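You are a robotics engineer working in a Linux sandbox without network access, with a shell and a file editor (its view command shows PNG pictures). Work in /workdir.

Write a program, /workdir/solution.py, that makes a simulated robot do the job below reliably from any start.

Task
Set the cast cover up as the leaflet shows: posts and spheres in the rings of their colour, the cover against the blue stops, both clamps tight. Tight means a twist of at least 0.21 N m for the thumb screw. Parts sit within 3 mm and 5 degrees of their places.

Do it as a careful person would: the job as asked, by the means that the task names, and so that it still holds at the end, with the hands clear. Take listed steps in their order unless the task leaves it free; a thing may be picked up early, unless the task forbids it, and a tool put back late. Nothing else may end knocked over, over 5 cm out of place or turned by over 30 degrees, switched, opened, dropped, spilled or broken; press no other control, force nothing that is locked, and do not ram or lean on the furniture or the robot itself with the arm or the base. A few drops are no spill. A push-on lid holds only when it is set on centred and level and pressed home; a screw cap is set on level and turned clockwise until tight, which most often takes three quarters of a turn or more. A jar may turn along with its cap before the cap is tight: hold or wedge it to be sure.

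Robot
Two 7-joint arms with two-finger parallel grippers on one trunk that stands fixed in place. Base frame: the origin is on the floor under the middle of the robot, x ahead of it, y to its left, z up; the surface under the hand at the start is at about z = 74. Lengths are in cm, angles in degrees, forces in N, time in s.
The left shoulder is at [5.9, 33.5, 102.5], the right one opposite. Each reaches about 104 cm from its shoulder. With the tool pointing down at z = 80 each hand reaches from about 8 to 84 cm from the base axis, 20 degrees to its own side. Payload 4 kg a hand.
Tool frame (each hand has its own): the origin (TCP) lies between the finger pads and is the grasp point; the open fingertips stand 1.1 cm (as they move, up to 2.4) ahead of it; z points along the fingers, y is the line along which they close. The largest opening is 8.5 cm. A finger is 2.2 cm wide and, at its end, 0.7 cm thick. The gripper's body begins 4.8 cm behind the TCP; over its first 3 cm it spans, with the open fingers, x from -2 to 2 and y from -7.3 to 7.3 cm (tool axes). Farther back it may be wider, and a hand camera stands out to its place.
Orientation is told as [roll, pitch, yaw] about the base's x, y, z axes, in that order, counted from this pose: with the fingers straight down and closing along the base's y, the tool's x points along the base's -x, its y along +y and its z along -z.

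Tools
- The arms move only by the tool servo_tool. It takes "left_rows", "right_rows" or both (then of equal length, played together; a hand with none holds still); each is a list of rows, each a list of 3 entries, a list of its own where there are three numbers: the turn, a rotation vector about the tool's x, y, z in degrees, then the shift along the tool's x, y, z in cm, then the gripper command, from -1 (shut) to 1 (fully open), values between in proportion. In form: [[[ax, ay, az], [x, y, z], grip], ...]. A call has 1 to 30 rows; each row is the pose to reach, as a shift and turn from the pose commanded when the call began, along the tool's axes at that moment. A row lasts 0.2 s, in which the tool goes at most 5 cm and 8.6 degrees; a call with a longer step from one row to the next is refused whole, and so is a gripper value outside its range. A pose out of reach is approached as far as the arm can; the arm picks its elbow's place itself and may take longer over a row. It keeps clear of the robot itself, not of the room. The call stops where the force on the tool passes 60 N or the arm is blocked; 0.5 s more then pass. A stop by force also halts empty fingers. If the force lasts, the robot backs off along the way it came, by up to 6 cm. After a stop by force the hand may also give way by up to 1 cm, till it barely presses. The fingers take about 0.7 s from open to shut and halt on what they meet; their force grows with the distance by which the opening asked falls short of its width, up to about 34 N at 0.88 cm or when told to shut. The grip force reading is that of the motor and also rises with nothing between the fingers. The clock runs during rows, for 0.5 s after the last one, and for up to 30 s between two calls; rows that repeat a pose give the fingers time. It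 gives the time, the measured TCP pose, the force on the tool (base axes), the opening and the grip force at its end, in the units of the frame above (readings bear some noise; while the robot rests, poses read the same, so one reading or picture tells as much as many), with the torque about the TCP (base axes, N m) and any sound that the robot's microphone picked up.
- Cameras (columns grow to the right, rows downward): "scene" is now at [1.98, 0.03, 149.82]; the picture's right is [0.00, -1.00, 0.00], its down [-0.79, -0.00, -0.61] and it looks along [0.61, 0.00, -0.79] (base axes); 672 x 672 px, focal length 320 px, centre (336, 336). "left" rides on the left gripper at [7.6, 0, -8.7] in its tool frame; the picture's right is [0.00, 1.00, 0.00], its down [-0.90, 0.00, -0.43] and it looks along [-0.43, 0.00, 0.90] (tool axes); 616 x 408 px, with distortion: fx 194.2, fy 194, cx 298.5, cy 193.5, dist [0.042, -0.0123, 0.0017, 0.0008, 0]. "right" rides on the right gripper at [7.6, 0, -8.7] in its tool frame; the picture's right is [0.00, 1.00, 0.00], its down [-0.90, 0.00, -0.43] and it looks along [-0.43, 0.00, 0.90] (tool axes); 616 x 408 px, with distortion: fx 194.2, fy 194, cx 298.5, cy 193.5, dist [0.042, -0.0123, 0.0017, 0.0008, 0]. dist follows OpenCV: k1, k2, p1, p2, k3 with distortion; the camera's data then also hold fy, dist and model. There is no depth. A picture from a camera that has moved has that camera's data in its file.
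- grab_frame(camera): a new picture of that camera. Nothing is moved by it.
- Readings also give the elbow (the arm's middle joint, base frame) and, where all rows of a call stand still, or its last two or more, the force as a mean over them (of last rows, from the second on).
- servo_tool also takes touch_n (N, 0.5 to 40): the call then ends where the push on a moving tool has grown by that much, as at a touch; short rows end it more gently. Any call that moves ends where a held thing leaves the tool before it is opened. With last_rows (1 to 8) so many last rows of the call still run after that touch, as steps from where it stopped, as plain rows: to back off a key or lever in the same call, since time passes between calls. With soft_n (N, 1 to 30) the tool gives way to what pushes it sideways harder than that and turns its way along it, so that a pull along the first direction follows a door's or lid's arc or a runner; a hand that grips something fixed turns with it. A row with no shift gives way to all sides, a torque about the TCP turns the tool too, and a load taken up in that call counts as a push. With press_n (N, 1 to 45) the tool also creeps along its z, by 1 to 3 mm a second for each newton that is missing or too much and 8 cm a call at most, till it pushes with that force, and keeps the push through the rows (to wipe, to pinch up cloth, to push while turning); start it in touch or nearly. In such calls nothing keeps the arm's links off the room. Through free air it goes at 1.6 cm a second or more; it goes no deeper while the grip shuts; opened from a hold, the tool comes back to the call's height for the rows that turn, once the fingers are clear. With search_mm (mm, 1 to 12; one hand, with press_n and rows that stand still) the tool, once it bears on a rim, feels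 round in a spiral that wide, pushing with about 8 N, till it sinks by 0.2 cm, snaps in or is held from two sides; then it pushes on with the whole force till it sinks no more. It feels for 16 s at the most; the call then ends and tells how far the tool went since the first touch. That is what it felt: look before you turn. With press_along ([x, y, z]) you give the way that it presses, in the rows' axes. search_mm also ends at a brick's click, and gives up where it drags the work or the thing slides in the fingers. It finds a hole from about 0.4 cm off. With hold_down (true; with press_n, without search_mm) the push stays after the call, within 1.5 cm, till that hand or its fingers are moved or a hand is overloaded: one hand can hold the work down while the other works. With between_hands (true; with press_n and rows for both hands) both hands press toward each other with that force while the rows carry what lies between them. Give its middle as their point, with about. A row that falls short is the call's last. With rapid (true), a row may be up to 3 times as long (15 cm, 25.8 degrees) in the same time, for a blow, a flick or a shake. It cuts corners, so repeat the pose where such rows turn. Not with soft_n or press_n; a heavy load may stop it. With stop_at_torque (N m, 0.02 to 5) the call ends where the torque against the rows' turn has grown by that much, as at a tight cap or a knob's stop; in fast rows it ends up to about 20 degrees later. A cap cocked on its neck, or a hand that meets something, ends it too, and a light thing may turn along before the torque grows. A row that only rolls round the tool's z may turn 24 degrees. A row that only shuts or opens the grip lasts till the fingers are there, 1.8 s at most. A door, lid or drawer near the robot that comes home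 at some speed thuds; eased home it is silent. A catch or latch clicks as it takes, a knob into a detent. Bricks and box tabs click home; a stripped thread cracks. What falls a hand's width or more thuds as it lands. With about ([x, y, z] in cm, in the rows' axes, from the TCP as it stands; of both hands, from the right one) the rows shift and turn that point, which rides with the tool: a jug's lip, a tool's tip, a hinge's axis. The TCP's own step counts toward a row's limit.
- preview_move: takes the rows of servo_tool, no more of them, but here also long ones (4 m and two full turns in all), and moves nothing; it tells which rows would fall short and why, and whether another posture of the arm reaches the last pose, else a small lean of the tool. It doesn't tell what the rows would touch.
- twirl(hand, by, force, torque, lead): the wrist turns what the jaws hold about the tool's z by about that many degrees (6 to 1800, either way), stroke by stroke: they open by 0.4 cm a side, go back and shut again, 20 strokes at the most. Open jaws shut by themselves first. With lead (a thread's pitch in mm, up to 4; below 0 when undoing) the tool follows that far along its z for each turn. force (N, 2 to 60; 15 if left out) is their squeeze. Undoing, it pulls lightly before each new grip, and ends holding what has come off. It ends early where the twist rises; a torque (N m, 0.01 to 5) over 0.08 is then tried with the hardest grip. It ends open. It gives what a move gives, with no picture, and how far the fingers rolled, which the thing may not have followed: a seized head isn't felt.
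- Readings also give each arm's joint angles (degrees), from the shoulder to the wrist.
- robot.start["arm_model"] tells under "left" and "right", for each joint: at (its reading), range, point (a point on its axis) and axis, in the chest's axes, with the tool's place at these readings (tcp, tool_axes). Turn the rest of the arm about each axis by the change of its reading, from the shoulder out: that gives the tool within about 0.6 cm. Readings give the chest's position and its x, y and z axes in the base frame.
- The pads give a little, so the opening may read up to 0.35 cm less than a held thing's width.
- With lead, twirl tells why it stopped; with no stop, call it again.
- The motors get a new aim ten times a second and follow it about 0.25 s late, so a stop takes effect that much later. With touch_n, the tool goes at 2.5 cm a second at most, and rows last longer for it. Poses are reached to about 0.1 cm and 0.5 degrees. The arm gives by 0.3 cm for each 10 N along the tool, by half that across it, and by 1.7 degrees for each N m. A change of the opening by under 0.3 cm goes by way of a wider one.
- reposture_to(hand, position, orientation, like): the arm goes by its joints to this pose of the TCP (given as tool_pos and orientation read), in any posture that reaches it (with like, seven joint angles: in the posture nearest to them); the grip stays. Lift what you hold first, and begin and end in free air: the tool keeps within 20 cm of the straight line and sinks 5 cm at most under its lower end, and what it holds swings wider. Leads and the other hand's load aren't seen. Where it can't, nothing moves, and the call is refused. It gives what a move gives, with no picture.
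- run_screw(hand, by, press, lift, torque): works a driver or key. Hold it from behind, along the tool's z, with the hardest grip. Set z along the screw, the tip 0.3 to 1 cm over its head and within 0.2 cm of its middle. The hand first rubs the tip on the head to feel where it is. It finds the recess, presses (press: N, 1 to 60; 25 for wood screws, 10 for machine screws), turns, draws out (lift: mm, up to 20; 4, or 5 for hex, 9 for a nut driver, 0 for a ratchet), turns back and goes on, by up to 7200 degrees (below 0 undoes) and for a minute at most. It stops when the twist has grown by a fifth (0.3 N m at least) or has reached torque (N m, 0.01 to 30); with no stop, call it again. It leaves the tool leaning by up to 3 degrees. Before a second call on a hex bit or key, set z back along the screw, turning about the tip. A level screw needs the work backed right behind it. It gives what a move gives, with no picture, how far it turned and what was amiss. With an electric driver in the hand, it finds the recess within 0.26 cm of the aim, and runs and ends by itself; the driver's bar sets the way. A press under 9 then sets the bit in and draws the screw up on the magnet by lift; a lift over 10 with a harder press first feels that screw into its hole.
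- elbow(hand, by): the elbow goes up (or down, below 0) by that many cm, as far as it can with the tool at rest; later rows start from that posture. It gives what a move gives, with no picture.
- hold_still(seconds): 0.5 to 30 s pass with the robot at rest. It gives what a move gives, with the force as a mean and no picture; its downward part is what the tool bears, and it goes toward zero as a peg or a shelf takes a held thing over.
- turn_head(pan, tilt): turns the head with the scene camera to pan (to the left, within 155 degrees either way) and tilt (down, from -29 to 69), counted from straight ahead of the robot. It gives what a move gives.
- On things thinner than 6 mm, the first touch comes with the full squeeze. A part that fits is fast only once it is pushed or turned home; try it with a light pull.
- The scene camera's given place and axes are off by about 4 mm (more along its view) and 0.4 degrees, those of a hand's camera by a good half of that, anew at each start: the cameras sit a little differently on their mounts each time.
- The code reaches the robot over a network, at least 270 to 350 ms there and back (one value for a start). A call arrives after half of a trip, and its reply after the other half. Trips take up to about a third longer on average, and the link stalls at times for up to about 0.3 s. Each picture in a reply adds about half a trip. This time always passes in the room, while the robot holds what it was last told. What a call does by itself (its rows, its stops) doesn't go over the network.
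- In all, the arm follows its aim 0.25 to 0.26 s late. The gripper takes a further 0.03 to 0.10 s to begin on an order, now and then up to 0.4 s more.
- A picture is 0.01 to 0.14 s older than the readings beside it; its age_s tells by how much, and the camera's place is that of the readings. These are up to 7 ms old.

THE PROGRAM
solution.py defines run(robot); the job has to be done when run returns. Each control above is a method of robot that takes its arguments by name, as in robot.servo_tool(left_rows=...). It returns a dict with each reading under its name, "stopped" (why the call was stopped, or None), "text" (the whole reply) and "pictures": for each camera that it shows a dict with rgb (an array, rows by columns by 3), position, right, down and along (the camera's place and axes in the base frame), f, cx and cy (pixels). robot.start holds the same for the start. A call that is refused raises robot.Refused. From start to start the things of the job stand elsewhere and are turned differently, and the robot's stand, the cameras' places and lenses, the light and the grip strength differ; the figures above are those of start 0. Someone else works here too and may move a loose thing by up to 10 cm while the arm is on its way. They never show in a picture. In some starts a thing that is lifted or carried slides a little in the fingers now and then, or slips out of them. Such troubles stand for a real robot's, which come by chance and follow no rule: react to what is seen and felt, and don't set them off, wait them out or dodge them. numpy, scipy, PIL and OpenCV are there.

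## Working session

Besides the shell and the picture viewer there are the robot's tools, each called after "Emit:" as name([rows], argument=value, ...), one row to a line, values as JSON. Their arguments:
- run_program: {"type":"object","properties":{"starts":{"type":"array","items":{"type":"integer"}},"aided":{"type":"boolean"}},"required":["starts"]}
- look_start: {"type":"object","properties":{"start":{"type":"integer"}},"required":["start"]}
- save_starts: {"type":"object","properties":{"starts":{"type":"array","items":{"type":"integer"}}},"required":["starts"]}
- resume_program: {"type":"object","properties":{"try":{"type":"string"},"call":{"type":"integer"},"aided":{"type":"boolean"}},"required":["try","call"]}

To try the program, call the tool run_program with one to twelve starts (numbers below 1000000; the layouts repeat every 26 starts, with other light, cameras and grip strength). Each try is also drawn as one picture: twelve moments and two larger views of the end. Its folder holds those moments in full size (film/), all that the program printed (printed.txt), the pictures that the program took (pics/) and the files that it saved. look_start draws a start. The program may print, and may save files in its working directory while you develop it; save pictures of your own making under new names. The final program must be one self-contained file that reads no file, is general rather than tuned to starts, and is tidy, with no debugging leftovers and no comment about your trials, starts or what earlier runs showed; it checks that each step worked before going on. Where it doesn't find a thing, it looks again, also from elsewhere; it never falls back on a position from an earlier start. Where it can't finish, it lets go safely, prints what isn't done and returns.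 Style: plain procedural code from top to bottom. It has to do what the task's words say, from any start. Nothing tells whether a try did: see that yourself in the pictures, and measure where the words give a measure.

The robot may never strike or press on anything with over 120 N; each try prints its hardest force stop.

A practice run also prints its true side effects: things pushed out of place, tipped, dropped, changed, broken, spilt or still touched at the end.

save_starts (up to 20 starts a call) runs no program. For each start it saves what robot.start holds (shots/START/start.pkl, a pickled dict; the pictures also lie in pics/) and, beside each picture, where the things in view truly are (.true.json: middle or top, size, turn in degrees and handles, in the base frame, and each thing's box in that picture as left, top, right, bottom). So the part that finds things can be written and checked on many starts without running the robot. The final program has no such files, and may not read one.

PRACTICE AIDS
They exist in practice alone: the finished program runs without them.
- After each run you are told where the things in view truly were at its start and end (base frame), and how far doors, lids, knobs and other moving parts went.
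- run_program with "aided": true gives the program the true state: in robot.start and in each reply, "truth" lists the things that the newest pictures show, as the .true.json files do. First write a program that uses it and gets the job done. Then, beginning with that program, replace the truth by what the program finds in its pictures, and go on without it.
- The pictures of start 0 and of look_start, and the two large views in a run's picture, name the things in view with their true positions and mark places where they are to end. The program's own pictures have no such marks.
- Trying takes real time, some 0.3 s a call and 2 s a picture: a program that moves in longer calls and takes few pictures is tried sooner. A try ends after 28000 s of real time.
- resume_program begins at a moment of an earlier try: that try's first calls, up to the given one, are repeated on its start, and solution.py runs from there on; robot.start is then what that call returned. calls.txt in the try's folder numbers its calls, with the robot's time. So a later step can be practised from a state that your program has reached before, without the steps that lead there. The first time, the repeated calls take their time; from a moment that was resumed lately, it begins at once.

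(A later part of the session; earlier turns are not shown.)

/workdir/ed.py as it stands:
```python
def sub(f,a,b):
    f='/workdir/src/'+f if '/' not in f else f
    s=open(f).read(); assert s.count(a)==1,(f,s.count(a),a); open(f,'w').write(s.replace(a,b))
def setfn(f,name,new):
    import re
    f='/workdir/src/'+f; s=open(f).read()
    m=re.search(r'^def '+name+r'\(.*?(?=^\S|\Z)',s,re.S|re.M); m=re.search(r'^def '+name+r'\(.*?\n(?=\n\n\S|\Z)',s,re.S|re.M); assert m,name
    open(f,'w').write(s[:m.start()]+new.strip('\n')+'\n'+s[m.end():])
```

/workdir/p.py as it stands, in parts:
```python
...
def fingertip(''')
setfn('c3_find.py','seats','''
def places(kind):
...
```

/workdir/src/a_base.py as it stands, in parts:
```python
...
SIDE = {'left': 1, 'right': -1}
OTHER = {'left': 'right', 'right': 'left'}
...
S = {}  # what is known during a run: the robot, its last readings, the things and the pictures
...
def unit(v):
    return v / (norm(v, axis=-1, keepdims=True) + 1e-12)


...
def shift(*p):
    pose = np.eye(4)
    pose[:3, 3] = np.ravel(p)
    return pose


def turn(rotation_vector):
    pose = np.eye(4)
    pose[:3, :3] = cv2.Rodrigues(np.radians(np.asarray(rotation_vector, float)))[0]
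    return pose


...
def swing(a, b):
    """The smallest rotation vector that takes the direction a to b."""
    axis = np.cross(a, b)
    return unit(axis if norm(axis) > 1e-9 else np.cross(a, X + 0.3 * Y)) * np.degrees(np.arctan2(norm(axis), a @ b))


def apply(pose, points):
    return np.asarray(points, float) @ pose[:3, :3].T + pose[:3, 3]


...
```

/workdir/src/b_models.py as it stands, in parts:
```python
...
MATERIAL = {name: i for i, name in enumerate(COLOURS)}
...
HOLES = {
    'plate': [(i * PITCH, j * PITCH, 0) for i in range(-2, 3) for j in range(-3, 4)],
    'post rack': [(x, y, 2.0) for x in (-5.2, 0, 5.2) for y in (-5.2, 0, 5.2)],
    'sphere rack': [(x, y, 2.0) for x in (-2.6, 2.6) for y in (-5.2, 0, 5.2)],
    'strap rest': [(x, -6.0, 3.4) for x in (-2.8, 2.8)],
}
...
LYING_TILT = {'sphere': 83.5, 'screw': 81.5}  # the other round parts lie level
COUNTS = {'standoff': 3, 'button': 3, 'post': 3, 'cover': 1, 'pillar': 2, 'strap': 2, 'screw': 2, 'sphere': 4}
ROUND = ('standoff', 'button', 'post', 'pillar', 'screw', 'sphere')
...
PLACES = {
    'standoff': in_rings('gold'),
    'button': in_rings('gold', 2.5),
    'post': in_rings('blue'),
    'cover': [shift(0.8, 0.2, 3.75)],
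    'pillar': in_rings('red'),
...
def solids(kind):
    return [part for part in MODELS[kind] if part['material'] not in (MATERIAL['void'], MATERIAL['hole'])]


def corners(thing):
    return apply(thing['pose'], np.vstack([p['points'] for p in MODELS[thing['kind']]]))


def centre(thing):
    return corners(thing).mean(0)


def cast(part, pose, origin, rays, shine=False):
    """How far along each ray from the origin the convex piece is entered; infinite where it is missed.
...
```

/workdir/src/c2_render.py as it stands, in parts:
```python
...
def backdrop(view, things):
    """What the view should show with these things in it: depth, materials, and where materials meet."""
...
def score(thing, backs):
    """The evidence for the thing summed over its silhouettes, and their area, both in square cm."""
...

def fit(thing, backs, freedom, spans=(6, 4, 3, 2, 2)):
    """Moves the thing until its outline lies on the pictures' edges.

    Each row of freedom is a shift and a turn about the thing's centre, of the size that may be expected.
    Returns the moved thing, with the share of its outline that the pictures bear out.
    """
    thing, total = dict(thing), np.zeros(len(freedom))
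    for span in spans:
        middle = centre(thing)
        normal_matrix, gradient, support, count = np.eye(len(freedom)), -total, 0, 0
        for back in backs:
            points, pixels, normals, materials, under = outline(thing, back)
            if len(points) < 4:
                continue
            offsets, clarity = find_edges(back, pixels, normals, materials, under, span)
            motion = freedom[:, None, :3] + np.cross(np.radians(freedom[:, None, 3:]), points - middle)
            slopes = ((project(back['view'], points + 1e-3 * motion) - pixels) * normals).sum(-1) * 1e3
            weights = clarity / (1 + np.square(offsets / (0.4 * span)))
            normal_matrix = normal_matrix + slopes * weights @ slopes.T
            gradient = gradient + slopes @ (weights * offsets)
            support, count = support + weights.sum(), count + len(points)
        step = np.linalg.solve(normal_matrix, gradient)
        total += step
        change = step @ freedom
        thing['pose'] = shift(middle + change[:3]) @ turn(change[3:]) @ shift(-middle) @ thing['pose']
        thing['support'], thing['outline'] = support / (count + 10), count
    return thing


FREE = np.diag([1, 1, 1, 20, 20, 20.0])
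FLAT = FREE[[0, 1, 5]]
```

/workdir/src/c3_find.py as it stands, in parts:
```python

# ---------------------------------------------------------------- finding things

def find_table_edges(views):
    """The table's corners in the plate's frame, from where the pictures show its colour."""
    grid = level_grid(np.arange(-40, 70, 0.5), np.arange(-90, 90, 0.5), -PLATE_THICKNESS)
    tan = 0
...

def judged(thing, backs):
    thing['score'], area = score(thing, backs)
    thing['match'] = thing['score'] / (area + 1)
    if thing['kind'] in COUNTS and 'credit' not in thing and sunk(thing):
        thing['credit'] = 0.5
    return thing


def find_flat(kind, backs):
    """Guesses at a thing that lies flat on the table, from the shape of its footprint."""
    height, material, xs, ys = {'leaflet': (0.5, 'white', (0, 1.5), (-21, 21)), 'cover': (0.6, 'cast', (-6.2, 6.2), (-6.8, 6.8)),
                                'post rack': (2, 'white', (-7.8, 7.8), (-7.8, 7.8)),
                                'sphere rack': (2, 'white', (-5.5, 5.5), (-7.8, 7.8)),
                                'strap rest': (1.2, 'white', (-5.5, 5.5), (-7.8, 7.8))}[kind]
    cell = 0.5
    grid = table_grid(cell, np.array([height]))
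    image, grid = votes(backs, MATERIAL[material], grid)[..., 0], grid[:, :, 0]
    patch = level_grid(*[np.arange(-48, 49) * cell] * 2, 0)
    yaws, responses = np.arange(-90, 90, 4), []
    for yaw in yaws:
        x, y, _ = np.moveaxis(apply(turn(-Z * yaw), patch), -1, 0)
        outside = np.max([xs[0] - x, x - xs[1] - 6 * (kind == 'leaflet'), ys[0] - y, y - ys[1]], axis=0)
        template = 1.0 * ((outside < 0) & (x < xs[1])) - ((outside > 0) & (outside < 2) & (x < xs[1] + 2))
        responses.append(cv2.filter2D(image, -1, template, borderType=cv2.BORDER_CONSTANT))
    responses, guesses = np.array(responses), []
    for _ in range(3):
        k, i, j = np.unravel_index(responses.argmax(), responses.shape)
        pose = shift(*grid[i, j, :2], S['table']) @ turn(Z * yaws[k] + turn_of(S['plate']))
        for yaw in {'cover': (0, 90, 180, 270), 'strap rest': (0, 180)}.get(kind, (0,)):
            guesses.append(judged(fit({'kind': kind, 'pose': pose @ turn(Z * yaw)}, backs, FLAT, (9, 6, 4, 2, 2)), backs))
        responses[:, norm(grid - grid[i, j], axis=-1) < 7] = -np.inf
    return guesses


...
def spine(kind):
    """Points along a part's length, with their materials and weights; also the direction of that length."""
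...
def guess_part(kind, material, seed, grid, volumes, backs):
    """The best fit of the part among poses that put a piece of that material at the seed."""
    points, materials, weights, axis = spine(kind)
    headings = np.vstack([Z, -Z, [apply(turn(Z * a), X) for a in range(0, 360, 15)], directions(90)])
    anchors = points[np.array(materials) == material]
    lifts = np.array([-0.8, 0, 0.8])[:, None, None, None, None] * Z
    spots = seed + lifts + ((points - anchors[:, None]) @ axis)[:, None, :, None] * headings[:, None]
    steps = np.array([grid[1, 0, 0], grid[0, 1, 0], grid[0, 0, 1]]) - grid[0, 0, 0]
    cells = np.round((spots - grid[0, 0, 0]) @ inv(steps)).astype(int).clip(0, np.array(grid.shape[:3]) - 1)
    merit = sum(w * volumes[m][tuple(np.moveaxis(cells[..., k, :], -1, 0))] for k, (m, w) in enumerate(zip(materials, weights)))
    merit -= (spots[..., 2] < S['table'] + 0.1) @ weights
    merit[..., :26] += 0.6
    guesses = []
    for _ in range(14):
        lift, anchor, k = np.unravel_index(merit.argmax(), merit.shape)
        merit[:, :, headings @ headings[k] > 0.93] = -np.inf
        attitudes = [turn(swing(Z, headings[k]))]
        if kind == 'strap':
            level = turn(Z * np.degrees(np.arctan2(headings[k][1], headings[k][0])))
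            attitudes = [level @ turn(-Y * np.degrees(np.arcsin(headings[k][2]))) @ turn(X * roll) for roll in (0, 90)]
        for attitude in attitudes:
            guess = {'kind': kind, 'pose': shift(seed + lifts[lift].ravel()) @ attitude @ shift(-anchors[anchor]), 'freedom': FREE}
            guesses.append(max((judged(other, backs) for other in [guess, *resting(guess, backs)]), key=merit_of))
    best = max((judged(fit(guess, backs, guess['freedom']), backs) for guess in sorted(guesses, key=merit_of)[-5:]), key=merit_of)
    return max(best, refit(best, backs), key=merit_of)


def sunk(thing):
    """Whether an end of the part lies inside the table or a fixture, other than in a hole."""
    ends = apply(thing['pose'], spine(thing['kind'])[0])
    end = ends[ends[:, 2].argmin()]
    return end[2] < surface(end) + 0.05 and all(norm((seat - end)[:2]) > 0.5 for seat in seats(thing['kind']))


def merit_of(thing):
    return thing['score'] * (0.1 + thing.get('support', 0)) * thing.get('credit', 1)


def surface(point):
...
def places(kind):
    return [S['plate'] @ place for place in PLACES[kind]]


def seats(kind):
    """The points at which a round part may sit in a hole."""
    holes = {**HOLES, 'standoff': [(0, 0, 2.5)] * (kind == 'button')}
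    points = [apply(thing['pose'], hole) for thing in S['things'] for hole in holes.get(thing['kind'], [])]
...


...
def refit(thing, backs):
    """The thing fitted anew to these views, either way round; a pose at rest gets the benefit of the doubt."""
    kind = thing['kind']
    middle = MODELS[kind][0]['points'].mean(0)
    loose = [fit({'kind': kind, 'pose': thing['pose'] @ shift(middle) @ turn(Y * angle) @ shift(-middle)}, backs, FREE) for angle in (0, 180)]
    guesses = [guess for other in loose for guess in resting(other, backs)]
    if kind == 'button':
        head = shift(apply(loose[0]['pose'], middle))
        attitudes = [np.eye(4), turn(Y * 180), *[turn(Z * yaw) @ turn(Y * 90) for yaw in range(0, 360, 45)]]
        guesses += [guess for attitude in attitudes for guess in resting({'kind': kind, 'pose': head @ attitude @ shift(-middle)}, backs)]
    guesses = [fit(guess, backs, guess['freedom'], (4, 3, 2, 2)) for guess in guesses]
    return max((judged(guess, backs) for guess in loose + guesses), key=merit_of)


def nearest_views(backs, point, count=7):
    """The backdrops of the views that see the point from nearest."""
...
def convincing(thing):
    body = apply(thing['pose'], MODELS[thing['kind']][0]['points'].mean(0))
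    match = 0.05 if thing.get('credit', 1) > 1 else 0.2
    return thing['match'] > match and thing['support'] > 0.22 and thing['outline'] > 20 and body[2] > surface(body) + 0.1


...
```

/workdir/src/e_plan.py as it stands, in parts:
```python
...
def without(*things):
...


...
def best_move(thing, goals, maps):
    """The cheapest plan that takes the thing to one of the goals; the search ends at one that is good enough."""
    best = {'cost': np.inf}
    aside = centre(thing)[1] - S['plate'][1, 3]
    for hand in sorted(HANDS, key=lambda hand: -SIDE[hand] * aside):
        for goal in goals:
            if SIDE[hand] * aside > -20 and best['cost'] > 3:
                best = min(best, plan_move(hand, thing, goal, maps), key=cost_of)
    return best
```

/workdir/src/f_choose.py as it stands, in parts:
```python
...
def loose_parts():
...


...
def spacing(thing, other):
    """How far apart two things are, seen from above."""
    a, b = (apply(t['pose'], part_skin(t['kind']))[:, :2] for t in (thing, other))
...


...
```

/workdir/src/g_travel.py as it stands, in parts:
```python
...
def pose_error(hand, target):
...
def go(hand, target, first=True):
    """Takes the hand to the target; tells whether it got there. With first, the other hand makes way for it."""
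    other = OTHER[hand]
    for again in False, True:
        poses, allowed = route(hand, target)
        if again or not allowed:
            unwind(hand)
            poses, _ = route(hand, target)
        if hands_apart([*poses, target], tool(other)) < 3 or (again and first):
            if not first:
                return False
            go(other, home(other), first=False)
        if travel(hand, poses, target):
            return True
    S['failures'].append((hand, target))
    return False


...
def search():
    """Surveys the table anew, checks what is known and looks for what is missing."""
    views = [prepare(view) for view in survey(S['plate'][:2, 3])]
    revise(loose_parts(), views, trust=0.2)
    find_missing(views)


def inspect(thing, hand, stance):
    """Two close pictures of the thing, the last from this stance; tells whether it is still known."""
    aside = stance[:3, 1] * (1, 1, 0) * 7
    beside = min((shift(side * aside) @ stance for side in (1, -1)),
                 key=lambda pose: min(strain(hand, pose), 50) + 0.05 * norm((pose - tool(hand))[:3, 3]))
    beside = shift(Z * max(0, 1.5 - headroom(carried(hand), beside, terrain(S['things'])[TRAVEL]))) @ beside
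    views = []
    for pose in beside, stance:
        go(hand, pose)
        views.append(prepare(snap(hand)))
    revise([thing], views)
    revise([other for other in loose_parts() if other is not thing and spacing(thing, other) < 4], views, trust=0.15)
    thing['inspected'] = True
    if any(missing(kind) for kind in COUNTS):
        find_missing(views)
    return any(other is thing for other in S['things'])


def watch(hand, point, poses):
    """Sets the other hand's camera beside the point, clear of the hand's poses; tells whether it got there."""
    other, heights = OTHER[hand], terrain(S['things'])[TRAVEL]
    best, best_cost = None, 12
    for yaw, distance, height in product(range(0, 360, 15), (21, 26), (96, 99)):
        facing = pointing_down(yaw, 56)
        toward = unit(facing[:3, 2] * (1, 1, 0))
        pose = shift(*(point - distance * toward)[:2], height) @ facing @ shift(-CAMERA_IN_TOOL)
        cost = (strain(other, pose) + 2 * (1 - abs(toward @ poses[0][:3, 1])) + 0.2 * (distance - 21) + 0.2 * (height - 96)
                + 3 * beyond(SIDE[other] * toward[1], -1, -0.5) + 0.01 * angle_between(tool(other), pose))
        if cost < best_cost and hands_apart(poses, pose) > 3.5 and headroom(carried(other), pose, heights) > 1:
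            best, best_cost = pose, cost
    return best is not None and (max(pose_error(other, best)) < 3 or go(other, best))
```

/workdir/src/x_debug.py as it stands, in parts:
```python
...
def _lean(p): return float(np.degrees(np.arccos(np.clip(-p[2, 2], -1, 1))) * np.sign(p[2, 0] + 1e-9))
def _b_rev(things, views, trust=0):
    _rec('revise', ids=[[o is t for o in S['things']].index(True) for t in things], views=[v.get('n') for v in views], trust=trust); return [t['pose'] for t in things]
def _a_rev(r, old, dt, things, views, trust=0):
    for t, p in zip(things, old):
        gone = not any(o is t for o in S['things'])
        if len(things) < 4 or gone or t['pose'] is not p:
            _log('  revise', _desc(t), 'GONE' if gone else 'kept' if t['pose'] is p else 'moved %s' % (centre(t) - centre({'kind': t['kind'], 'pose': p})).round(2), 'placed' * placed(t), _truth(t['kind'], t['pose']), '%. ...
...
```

```bash
cd /workdir; export OMP_NUM_THREADS=1; python - <<'E'
from ed import *
setfn('c3_find.py','judged','''
def judged(thing, backs):
    thing['score'], area = score(thing, backs)
    thing['match'] = thing['score'] / (area + 1)
    thing['sunk'] = thing['kind'] in COUNTS and sunk(thing)
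    return thing
''')
setfn('c3_find.py','sunk','''
def sunk(thing):
    """Whether the part's middle line runs inside the table or a fixture, other than in a hole."""
    line = apply(thing['pose'], spine(thing['kind'])[0])
    inside = line[line[:, 2] < surface(line) + 0.05]
    return len(inside) > 0 and cKDTree(np.array(seats(thing['kind']))[:, :2]).query(inside[:, :2])[0].max() > 0.5
''')
setfn('c3_find.py','merit_of','''
def merit_of(thing):
    return thing['score'] * (0.1 + thing.get('support', 0)) * thing.get('credit', 1) / (1 + thing['sunk'])
''')
setfn('c3_find.py','surface','''
def surface(points):
    """The height of the table or of the fixture under each point."""
    eye = S['plate'][:3, 3] + 1e6 * Z
    rays = (points - eye) / 1e6
    tops = [eye[2] + cast(part, thing['pose'], eye, rays) * rays[..., 2]
            for thing in S['things'] if thing['kind'] in HOLES for part in solids(thing['kind']) if part['material'] != MATERIAL['print']]
    return np.maximum(np.max(tops, axis=0), S['table'])
''')
setfn('c3_find.py','resting','''
def seated(kind, place):
    """A part at rest in its place or in a hole, with the freedom that is left to it there."""
    thing = {'kind': kind, 'pose': place, 'credit': AT_REST}
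    about_heel = np.r_[np.cross(np.radians(10) * Z, centre(thing) - place[:3, 3]), 10 * Z][None]
    thing['freedom'] = {'cover': FLAT, 'strap': about_heel, 'screw': np.diag([0.1, 0.1, 1, 2, 2, 0])}.get(kind, 0.02 * FLAT)
    return thing


def resting(thing, backs):
    """The thing in each nearby pose in which it could be at rest."""
    kind, pose, middle = thing['kind'], thing['pose'], centre(thing)
    sight = backs[0]['view']['pose'][:3, 3] - middle
    up, tilt = pose[2, :3], np.radians(LYING_TILT.get(kind, 90))
    ups = {'cover': [Z], 'strap': [Z, -Z, Y, -Y]}.get(kind, [Z, -Z, unit(np.r_[up[:2] + 1e-6, 0]) * np.sin(tilt) + Z * np.cos(tilt)])
    found = []
    for side in (side for side in ups if side @ up > 0.5):
        level = shift(middle) @ turn(swing(pose[:3, :3] @ side, Z)) @ shift(-middle) @ pose
        lowest = corners({'kind': kind, 'pose': level})[:, 2].min()
        found.append({'kind': kind, 'pose': shift(sight / sight[2] * (surface(middle) - lowest)) @ level, 'freedom': FLAT, 'credit': AT_REST})
    if kind not in ROUND:
        found += [seated(kind, place) for place in places(kind) if norm(centre({'kind': kind, 'pose': place}) - middle) < 1.5]
    elif up[2] > 0.7:
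        found += [seated(kind, shift(seat)) for seat in seats(kind) if norm(seat - pose[:3, 3]) < 1.5]
    return found
''')
sub('c3_find.py',"""loose = [fit({'kind': kind, 'pose': thing['pose'] @ shift(middle) @ turn(Y * angle) @ shift(-middle)}, backs, FREE) for angle in (0, 180)]""",
"""poses = [thing['pose'] @ shift(middle) @ turn(Y * angle) @ shift(-middle) for angle in (0, 180)]
    loose = [fit({'kind': kind, 'pose': pose, 'freedom': FREE}, backs, FREE) for pose in poses]""")
sub('c3_find.py',"""fit({'kind': kind, 'pose': pose @ turn(Z * yaw)}, backs, FLAT, (9, 6, 4, 2, 2))""","""fit({'kind': kind, 'pose': pose @ turn(Z * yaw), 'freedom': FLAT}, backs, FLAT, (9, 6, 4, 2, 2))""")
sub('c3_find.py',"""    return thing['match'] > match and thing['support'] > 0.22 and thing['outline'] > 20 and body[2] > surface(body) + 0.1""",
"""    support = 0.12 if thing['match'] > 0.55 else 0.22
    return thing['match'] > match and thing['support'] > support and thing['outline'] > 20 and body[2] > surface(body) + 0.1""")
sub('c3_find.py',"# ---------------------------------------------------------------- finding things\n","# ---------------------------------------------------------------- finding things\n\nAT_REST = 1.2  # how much a pose in which a thing can rest is preferred to one that fits as well\n\n")
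# fit takes the freedom from the thing
sub('c2_render.py','def fit(thing, backs, freedom, spans=(6, 4, 3, 2, 2)):','def fit(thing, backs, spans=(6, 4, 3, 2, 2)):')
sub('c2_render.py',"Each row of freedom is a shift and a turn about the thing's centre,","Each row of its freedom is a shift and a turn about its centre,")
sub('c2_render.py',"    thing, total = dict(thing), np.zeros(len(freedom))\n","    thing, freedom = dict(thing), thing['freedom']\n    total = np.zeros(len(freedom))\n")
s=open('src/c3_find.py').read().replace("backs, FLAT, (9","backs, (9").replace("backs, guess['freedom'])","backs)").replace("backs, FREE)","backs)").replace("backs, guess['freedom'], (4","backs, (4"); open('src/c3_find.py','w').write(s)
setfn('g_travel.py','revise','''
def revise(things, views):
    """Fits these things anew to the views, and forgets those that are not there any more."""
    for thing in things:
        backs = nearest_views([backdrop(view, without(thing)) for view in views], centre(thing))
        known = judged(fit(thing, backs, (4, 3, 2, 2)), backs)
        if known['outline'] <= 20:
            continue
        other = refit(thing, backs)
        needed = 1.15 * known['score'] + 0.2 if known.get('credit', 1) > 1 and not known['sunk'] else 0
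        if convincing(other) and other['score'] > needed and merit_of(other) > merit_of(known) and norm(centre(other) - centre(thing)) < 3:
            thing.update({'credit': 1, **other})
        elif known['match'] < 0:
            S['things'] = without(thing)
        elif convincing(known) and norm(apply(known['pose'] - thing['pose'], spine(thing['kind'])[0]), axis=1).max() > 0.12:
            thing.update(known)
''')
sub('g_travel.py',"revise(loose_parts(), views, trust=0.2)","revise([thing for thing in S['things'] if thing['kind'] in PLACES], views)")
sub('g_travel.py',"""    revise([thing], views)
    revise([other for other in loose_parts() if other is not thing and spacing(thing, other) < 4], views, trust=0.15)
    thing['inspected'] = True
""","""    revise([thing, *[other for other in loose_parts() if other is not thing and spacing(thing, other) < 4]], views)
""")
sub('g_travel.py',"""    other = OTHER[hand]
    for again in False, True:
""","""    other = OTHER[hand]
    if np.less(pose_error(hand, target), (0.5, 3)).all():
        return True
    for again in False, True:
""")
sub('g_travel.py',"go(other, best))","go(other, best, first=False))")
sub('x_debug.py',"def _b_rev(things, views, trust=0):","def _b_rev(things, views):")
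sub('x_debug.py',", trust=trust); return","); return")
sub('x_debug.py',"def _a_rev(r, old, dt, things, views, trust=0):","def _a_rev(r, old, dt, things, views):")
sub('e_plan.py',"""            if SIDE[hand] * aside > -20 and best['cost'] > 3:""","""            if min(SIDE[hand] * aside, SIDE[hand] * (goal['pose'] - S['plate'])[1, 3]) > -22 and best['cost'] > 3:""")
E
grep -n 'fit(' src/*.py | cut -c1-200; (python t11.py "[0,6,18]" 4 > v/p1.txt 2>&1 &) ; python t11.py "[1,8,22,24]" 4; sleep 20; cat v/p1.txt
```

```text
src/c2_render.py:182:def fit(thing, backs, spans=(6, 4, 3, 2, 2)):
src/c3_find.py:75:            guesses.append(judged(fit({'kind': kind, 'pose': pose @ turn(Z * yaw), 'freedom': FLAT}, backs, (9, 6, 4, 2, 2)), backs))
src/c3_find.py:118:    best = max((judged(fit(guess, backs), backs) for guess in sorted(guesses, key=merit_of)[-5:]), key=merit_of)
src/c3_find.py:119:    return max(best, refit(best, backs), key=merit_of)
src/c3_find.py:179:def refit(thing, backs):
src/c3_find.py:184:    loose = [fit({'kind': kind, 'pose': pose, 'freedom': FREE}, backs) for pose in poses]
src/c3_find.py:190:    guesses = [fit(guess, backs, (4, 3, 2, 2)) for guess in guesses]
src/c3_find.py:254:        guesses = [refit(guess, nearest_views(backs, guess['pose'][:3, 3])) for guess in guesses]
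src/g_travel.py:132:        known = judged(fit(thing, backs, (4, 3, 2, 2)), backs)
src/g_travel.py:135:        other = refit(thing, backs)
src/h_handle.py:84:    found = max((judged(fit(guess, backs, freedom), backs) for guess in guesses), key=merit_of)
== 1 [46.98  5.94]
  button    t 90 left  cost 5.7 lean   0   0 gap 0.90 [50. 46. 36.] [65. 65. 51.] [ 8. 20.] 2.5 s PARK False [18.  2.]
  button    t 90 right cost 5.3 lean  60 -30 gap 0.90 [  61.   46. -124.] [ 60.  81. -36.] [18.  1.] 0.3 s
  post      t 90 left  cost 4.6 lean   0  15 gap 0.90 [52. 48.  1.] [  59.   70. -111.] [10. 30.] 3.7 s PARK False [10. 22.]
  strap     t  7 NONE [ 18. -39.] 1.1 s
  screw     t 82 NONE [ -5. -17.] 15.7 s
  moves 22
== 8 [62.01  5.94]
  strap     t  0 right cost 3.4 lean  10  10 gap 0.90 [ 65.  62. -58.] [53. 39. 23.] [  4. -10.] 0.2 s PARK False [  4. -46.]
  standoff  t 90 right cost 6.4 lean -40 -40 gap 0.90 [ 65.  52. -87.] [ 46.  71. -22.] [17. -5.] 3.1 s PARK False [-11. -51.]
  button    t180 left  cost 16.6 lean -30  60 gap 0.40 [43. 63. 15.] [ 54.  53. 137.] [-17.  30.] 4.1 s PARK False [-6. 52.]
  button    t 90 left  cost 6.5 lean -10 -10 gap 0.90 [58. 62. 39.] [  59.   50. -122.] [-6. 51.] 2.3 s PARK False [ 0. 50.]
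  button    t 90 left  cost 5.6 lean  60 -30 gap 0.90 [ 57.  53. 132.] [50. 43. 79.] [-0. 51.] 0.3 s
  post      t180 left  cost 6.2 lean  40 -50 gap 0.90 [ 61.  51. 103.] [ 62.  79. -48.] [ 7. 42.] 12.5 s PARK False [-9. 45.]
  strap     t  0 right cost 5.7 lean  10  10 gap 0.90 [ 67.  61. -35.] [ 56.  57. 120.] [ 12. -17.] 0.3 s PARK False [ -0. -43.]
  screw     t 82 NONE [ 24. -21.] 3.0 s
  moves 25
== 22 [47.05  1.06]
  strap     t  0 left  cost 3.6 lean   0   0 gap 0.90 [65. 67. 34.] [ 57.  54. -35.] [ 10. -10.] 0.2 s PARK False [19. 20.]
  post      t 90 NONE [-4. 16.] 9.7 s
  screw     t 81 right cost 3.6 lean -19 -19 gap 0.90 [58. 60. 16.] [ 41.  38. 125.] [  8. -18.] 0.8 s PARK False [ -7. -45.]
  moves 22
== 24 [57.   10.98]
  strap     t  0 right cost 2.9 lean   0   0 gap 0.90 [  61.   61. -108.] [51. 48. 29.] [-1. -9.] 0.2 s PARK False [  2. -44.]
  standoff  t 90 left  cost 4.0 lean -10 -10 gap 0.90 [ 38.  43. -30.] [ 63.  71. -33.] [-20.  30.] 4.7 s PARK False [ 3. 47.]
  standoff  t 90 left  cost 6.2 lean   0  15 gap 0.90 [ 67.  70. -13.] [ 63.  48. 114.] [15.  7.] 3.5 s PARK False [19.  8.]
  post      t 90 left  cost 5.1 lean -30  60 gap 0.50 [66. 92. 23.] [  54.   80. -145.] [ 3. 30.] 0.5 s
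  strap     t  0 right cost 5.2 lean  20  20 gap 0.40 [ 41.  26. -78.] [ 68.  60. -43.] [-13. -29.] 0.1 s
  screw     t 82 right cost 3.8 lean -24 -19 gap 0.90 [  68.   48. -110.] [63. 79. 16.] [20. -9.] 0.4 s PARK False [  3. -44.]
  sphere    t 62 left  cost 5.3 lean -26 -60 gap 0.50 [ 56.  62. -27.] [ 55.  50. -47.] [ -3. -15.] 0.4 s
  moves 24
== 0 [51.97 -4.05]
  strap     t180 left  cost 3.1 lean   0   0 gap 0.90 [64. 66. -4.] [ 42.  38. -32.] [ 1. -5.] 0.7 s PARK False [-3. 44.]
  strap     t  0 left  cost 4.0 lean   0   0 gap 0.90 [ 56.  54. 137.] [ 59.  56. -12.] [-1.  6.] 0.5 s PARK False [14. 47.]
  standoff  t180 right cost 6.8 lean  40 -50 gap 0.90 [  55.   47. -113.] [53. 68. 41.] [-15.  17.] 10.1 s PARK False [-11. -45.]
  button    t  0 left  cost 4.9 lean -20 -20 gap 0.40 [ 61.  76. -25.] [54. 53. 80.] [ 3. 32.] 2.8 s
  button    t 90 right cost 6.7 lean  10  10 gap 0.90 [64. 57. 49.] [ 67.  64. -66.] [15.  2.] 10.5 s PARK False [18. -7.]
  button    t 90 right cost 5.5 lean  60 -30 gap 0.90 [  65.   64. -120.] [54. 49. 79.] [18. -7.] 0.7 s
  screw     t 82 right cost 4.0 lean  -8  -9 gap 0.40 [  63.   59. -110.] [59. 64.  6.] [ 18. -30.] 0.6 s PARK False [  8. -44.]
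  sphere    t 72 NONE [  5. -31.] 2.0 s
  moves 24
== 6 [57.03  6.  ]
  standoff  t180 left  cost 6.5 lean  40 -50 gap 0.90 [ 56.  36. 103.] [ 43.  34. -37.] [ 9. 46.] 4.5 s PARK False [-8. 45.]
  button    t 90 right cost 6.0 lean   0   0 gap 0.90 [64. 63. 74.] [ 50.  46. -67.] [-14.  13.] 1.9 s PARK False [ -2. -45.]
  button    t 90 right cost 5.7 lean  50 -40 gap 0.90 [  59.   69. -130.] [ 46.  53. -51.] [ -2. -46.] 0.2 s
  post      t 90 left  cost 4.0 lean -10 -10 gap 0.90 [ 62.  70. -19.] [ 53.  45. 112.] [ 5. 25.] 1.1 s PARK False [ 7. 44.]
  strap     t  0 left  cost 4.9 lean  30  30 gap 0.90 [69. 62. 82.] [54. 37. 72.] [17. -3.] 0.1 s
  screw     t 82 right cost 3.1 lean -24 -19 gap 0.90 [ 61.  40. -92.] [63. 79. 11.] [ 16. -12.] 11.0 s PARK False [  3. -45.]
  screw     t 81 NONE [  4. -18.] 16.9 s
  sphere    t 73 NONE [  5. -30.] 6.5 s
  moves 24
== 18 [51.97  1.02]
  strap     t  0 left  cost 2.8 lean   0   0 gap 0.90 [ 55.  53. -27.] [ 47.  43. -19.] [-2.  0.] 0.3 s PARK False [ 2. 44.]
  button    t 90 right cost 7.5 lean   0   0 gap 0.50 [63. 63.  7.] [ 47.  43. 111.] [-10.  16.] 4.2 s PARK False [ -1. -44.]
  button    t 90 right cost 5.8 lean  60 -30 gap 0.90 [  60.   79. -137.] [ 46.  54. -54.] [ -1. -44.] 0.3 s
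  screw     t 82 right cost 4.9 lean -22  60 gap 0.40 [ 30.  46. -21.] [  56.   50. -127.] [-11. -42.] 1.8 s
  screw     t 82 right cost 5.1 lean -53  30 gap 0.90 [32. 29. 35.] [ 52.  47. -94.] [-18. -21.] 0.4 s
  sphere    t 83 NONE [  3. -25.] 2.7 s
  moves 22
```

```bash
cd /workdir; ls; wc -l src/*; cat mk.sh; cat src/a_base.py
```

```text
PL.pkl
__pycache__
alls.pkl
cal.py
dev.py
dv.py
e2.py
ed.py
k1.py
lib0.py
m1.py
m2.py
mk.sh
mont.py
old
p.py
pf.py
pics
r1.py
r2.py
rec.py
runs
sheet.py
shots
solution.py
src
start0
t1.py
t10.py
t11.py
t2.py
t3.py
t4.py
t5.py
t6.py
t7.py
t8.py
t9.py
v
   86 src/a_base.py
  169 src/b_models.py
  107 src/c1_views.py
  213 src/c2_render.py
  280 src/c3_find.py
  103 src/d_motion.py
  196 src/e_plan.py
  128 src/f_choose.py
  180 src/g_travel.py
  307 src/h_handle.py
   92 src/x_debug.py
 1861 total
#!/bin/bash
cd /workdir
if [ "$1" = final ]; then cat src/[a-w]*.py > solution.py; else cat src/[a-x]*.py > solution.py; fi
python -m py_compile solution.py && wc -l solution.py
"""Sets the cast cover up on the fixture plate, step by step as the leaflet shows.

Both hand cameras survey the table and are calibrated on the plate's rings. Every thing is a set
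of convex pieces whose outline is fitted to the pictures. Grasps are searched against a height map
of those pieces, a held part is measured by both cameras, and each part is looked at once it is set.
Lengths are in cm and angles in degrees; a pose is a 4 x 4 matrix.
"""
from functools import cache
from itertools import product

import cv2
import numpy as np
from numpy.linalg import inv, norm
from scipy.ndimage import gaussian_filter
from scipy.optimize import least_squares
from scipy.spatial import ConvexHull, cKDTree
from scipy.spatial.transform import Rotation

HANDS = ('left', 'right')
SIDE = {'left': 1, 'right': -1}
OTHER = {'left': 'right', 'right': 'left'}
X, Y, Z = np.eye(3)
PITCH = 4.0
PLATE_THICKNESS = 1.6
RINGS = {'white': [(2, 3), (2, -3), (-2, 3), (-2, -3)], 'blue': [(-1, 2), (2, 1), (2, -1)],
         'gold': [(-1, 1), (1, 1), (0, -1)], 'red': [(0, 3), (0, -3)]}
CAMERA_IN_TOOL = np.array([7.6, 0, -8.7])
UPPER_ARM, FOREARM, WRIST = 42.1, 31.4, 31.0
FULL_OPENING = 8.5

S = {}  # what is known during a run: the robot, its last readings, the things and the pictures


# ---------------------------------------------------------------- poses

def unit(v):
    return v / (norm(v, axis=-1, keepdims=True) + 1e-12)


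def beyond(value, low, high):
    return np.maximum(np.maximum(low - value, value - high), 0)


def angle_of(cosine):
    return np.degrees(np.arccos(np.clip(cosine, -1, 1)))


def shift(*p):
    pose = np.eye(4)
    pose[:3, 3] = np.ravel(p)
    return pose


def turn(rotation_vector):
    pose = np.eye(4)
    pose[:3, :3] = cv2.Rodrigues(np.radians(np.asarray(rotation_vector, float)))[0]
    return pose


def pose_from(position, axes):
    pose = shift(position)
    pose[:3, :3] = Rotation.from_matrix(np.transpose(axes)).as_matrix()
    return pose


def turn_of(pose):
    return Rotation.from_matrix(pose[..., :3, :3]).as_rotvec(degrees=True)


def angle_between(poses, pose):
    return angle_of(((poses[..., :3, :3] * pose[:3, :3]).sum((-1, -2)) - 1) / 2)


def swing(a, b):
    """The smallest rotation vector that takes the direction a to b."""
    axis = np.cross(a, b)
    return unit(axis if norm(axis) > 1e-9 else np.cross(a, X + 0.3 * Y)) * np.degrees(np.arctan2(norm(axis), a @ b))


def apply(pose, points):
    return np.asarray(points, float) @ pose[:3, :3].T + pose[:3, 3]


def pointing_down(yaw, lean=0):
    """A tool orientation; a positive lean points the fingers toward the camera's side."""
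    return turn(Z * yaw) @ turn(Y * (180 + lean))
```

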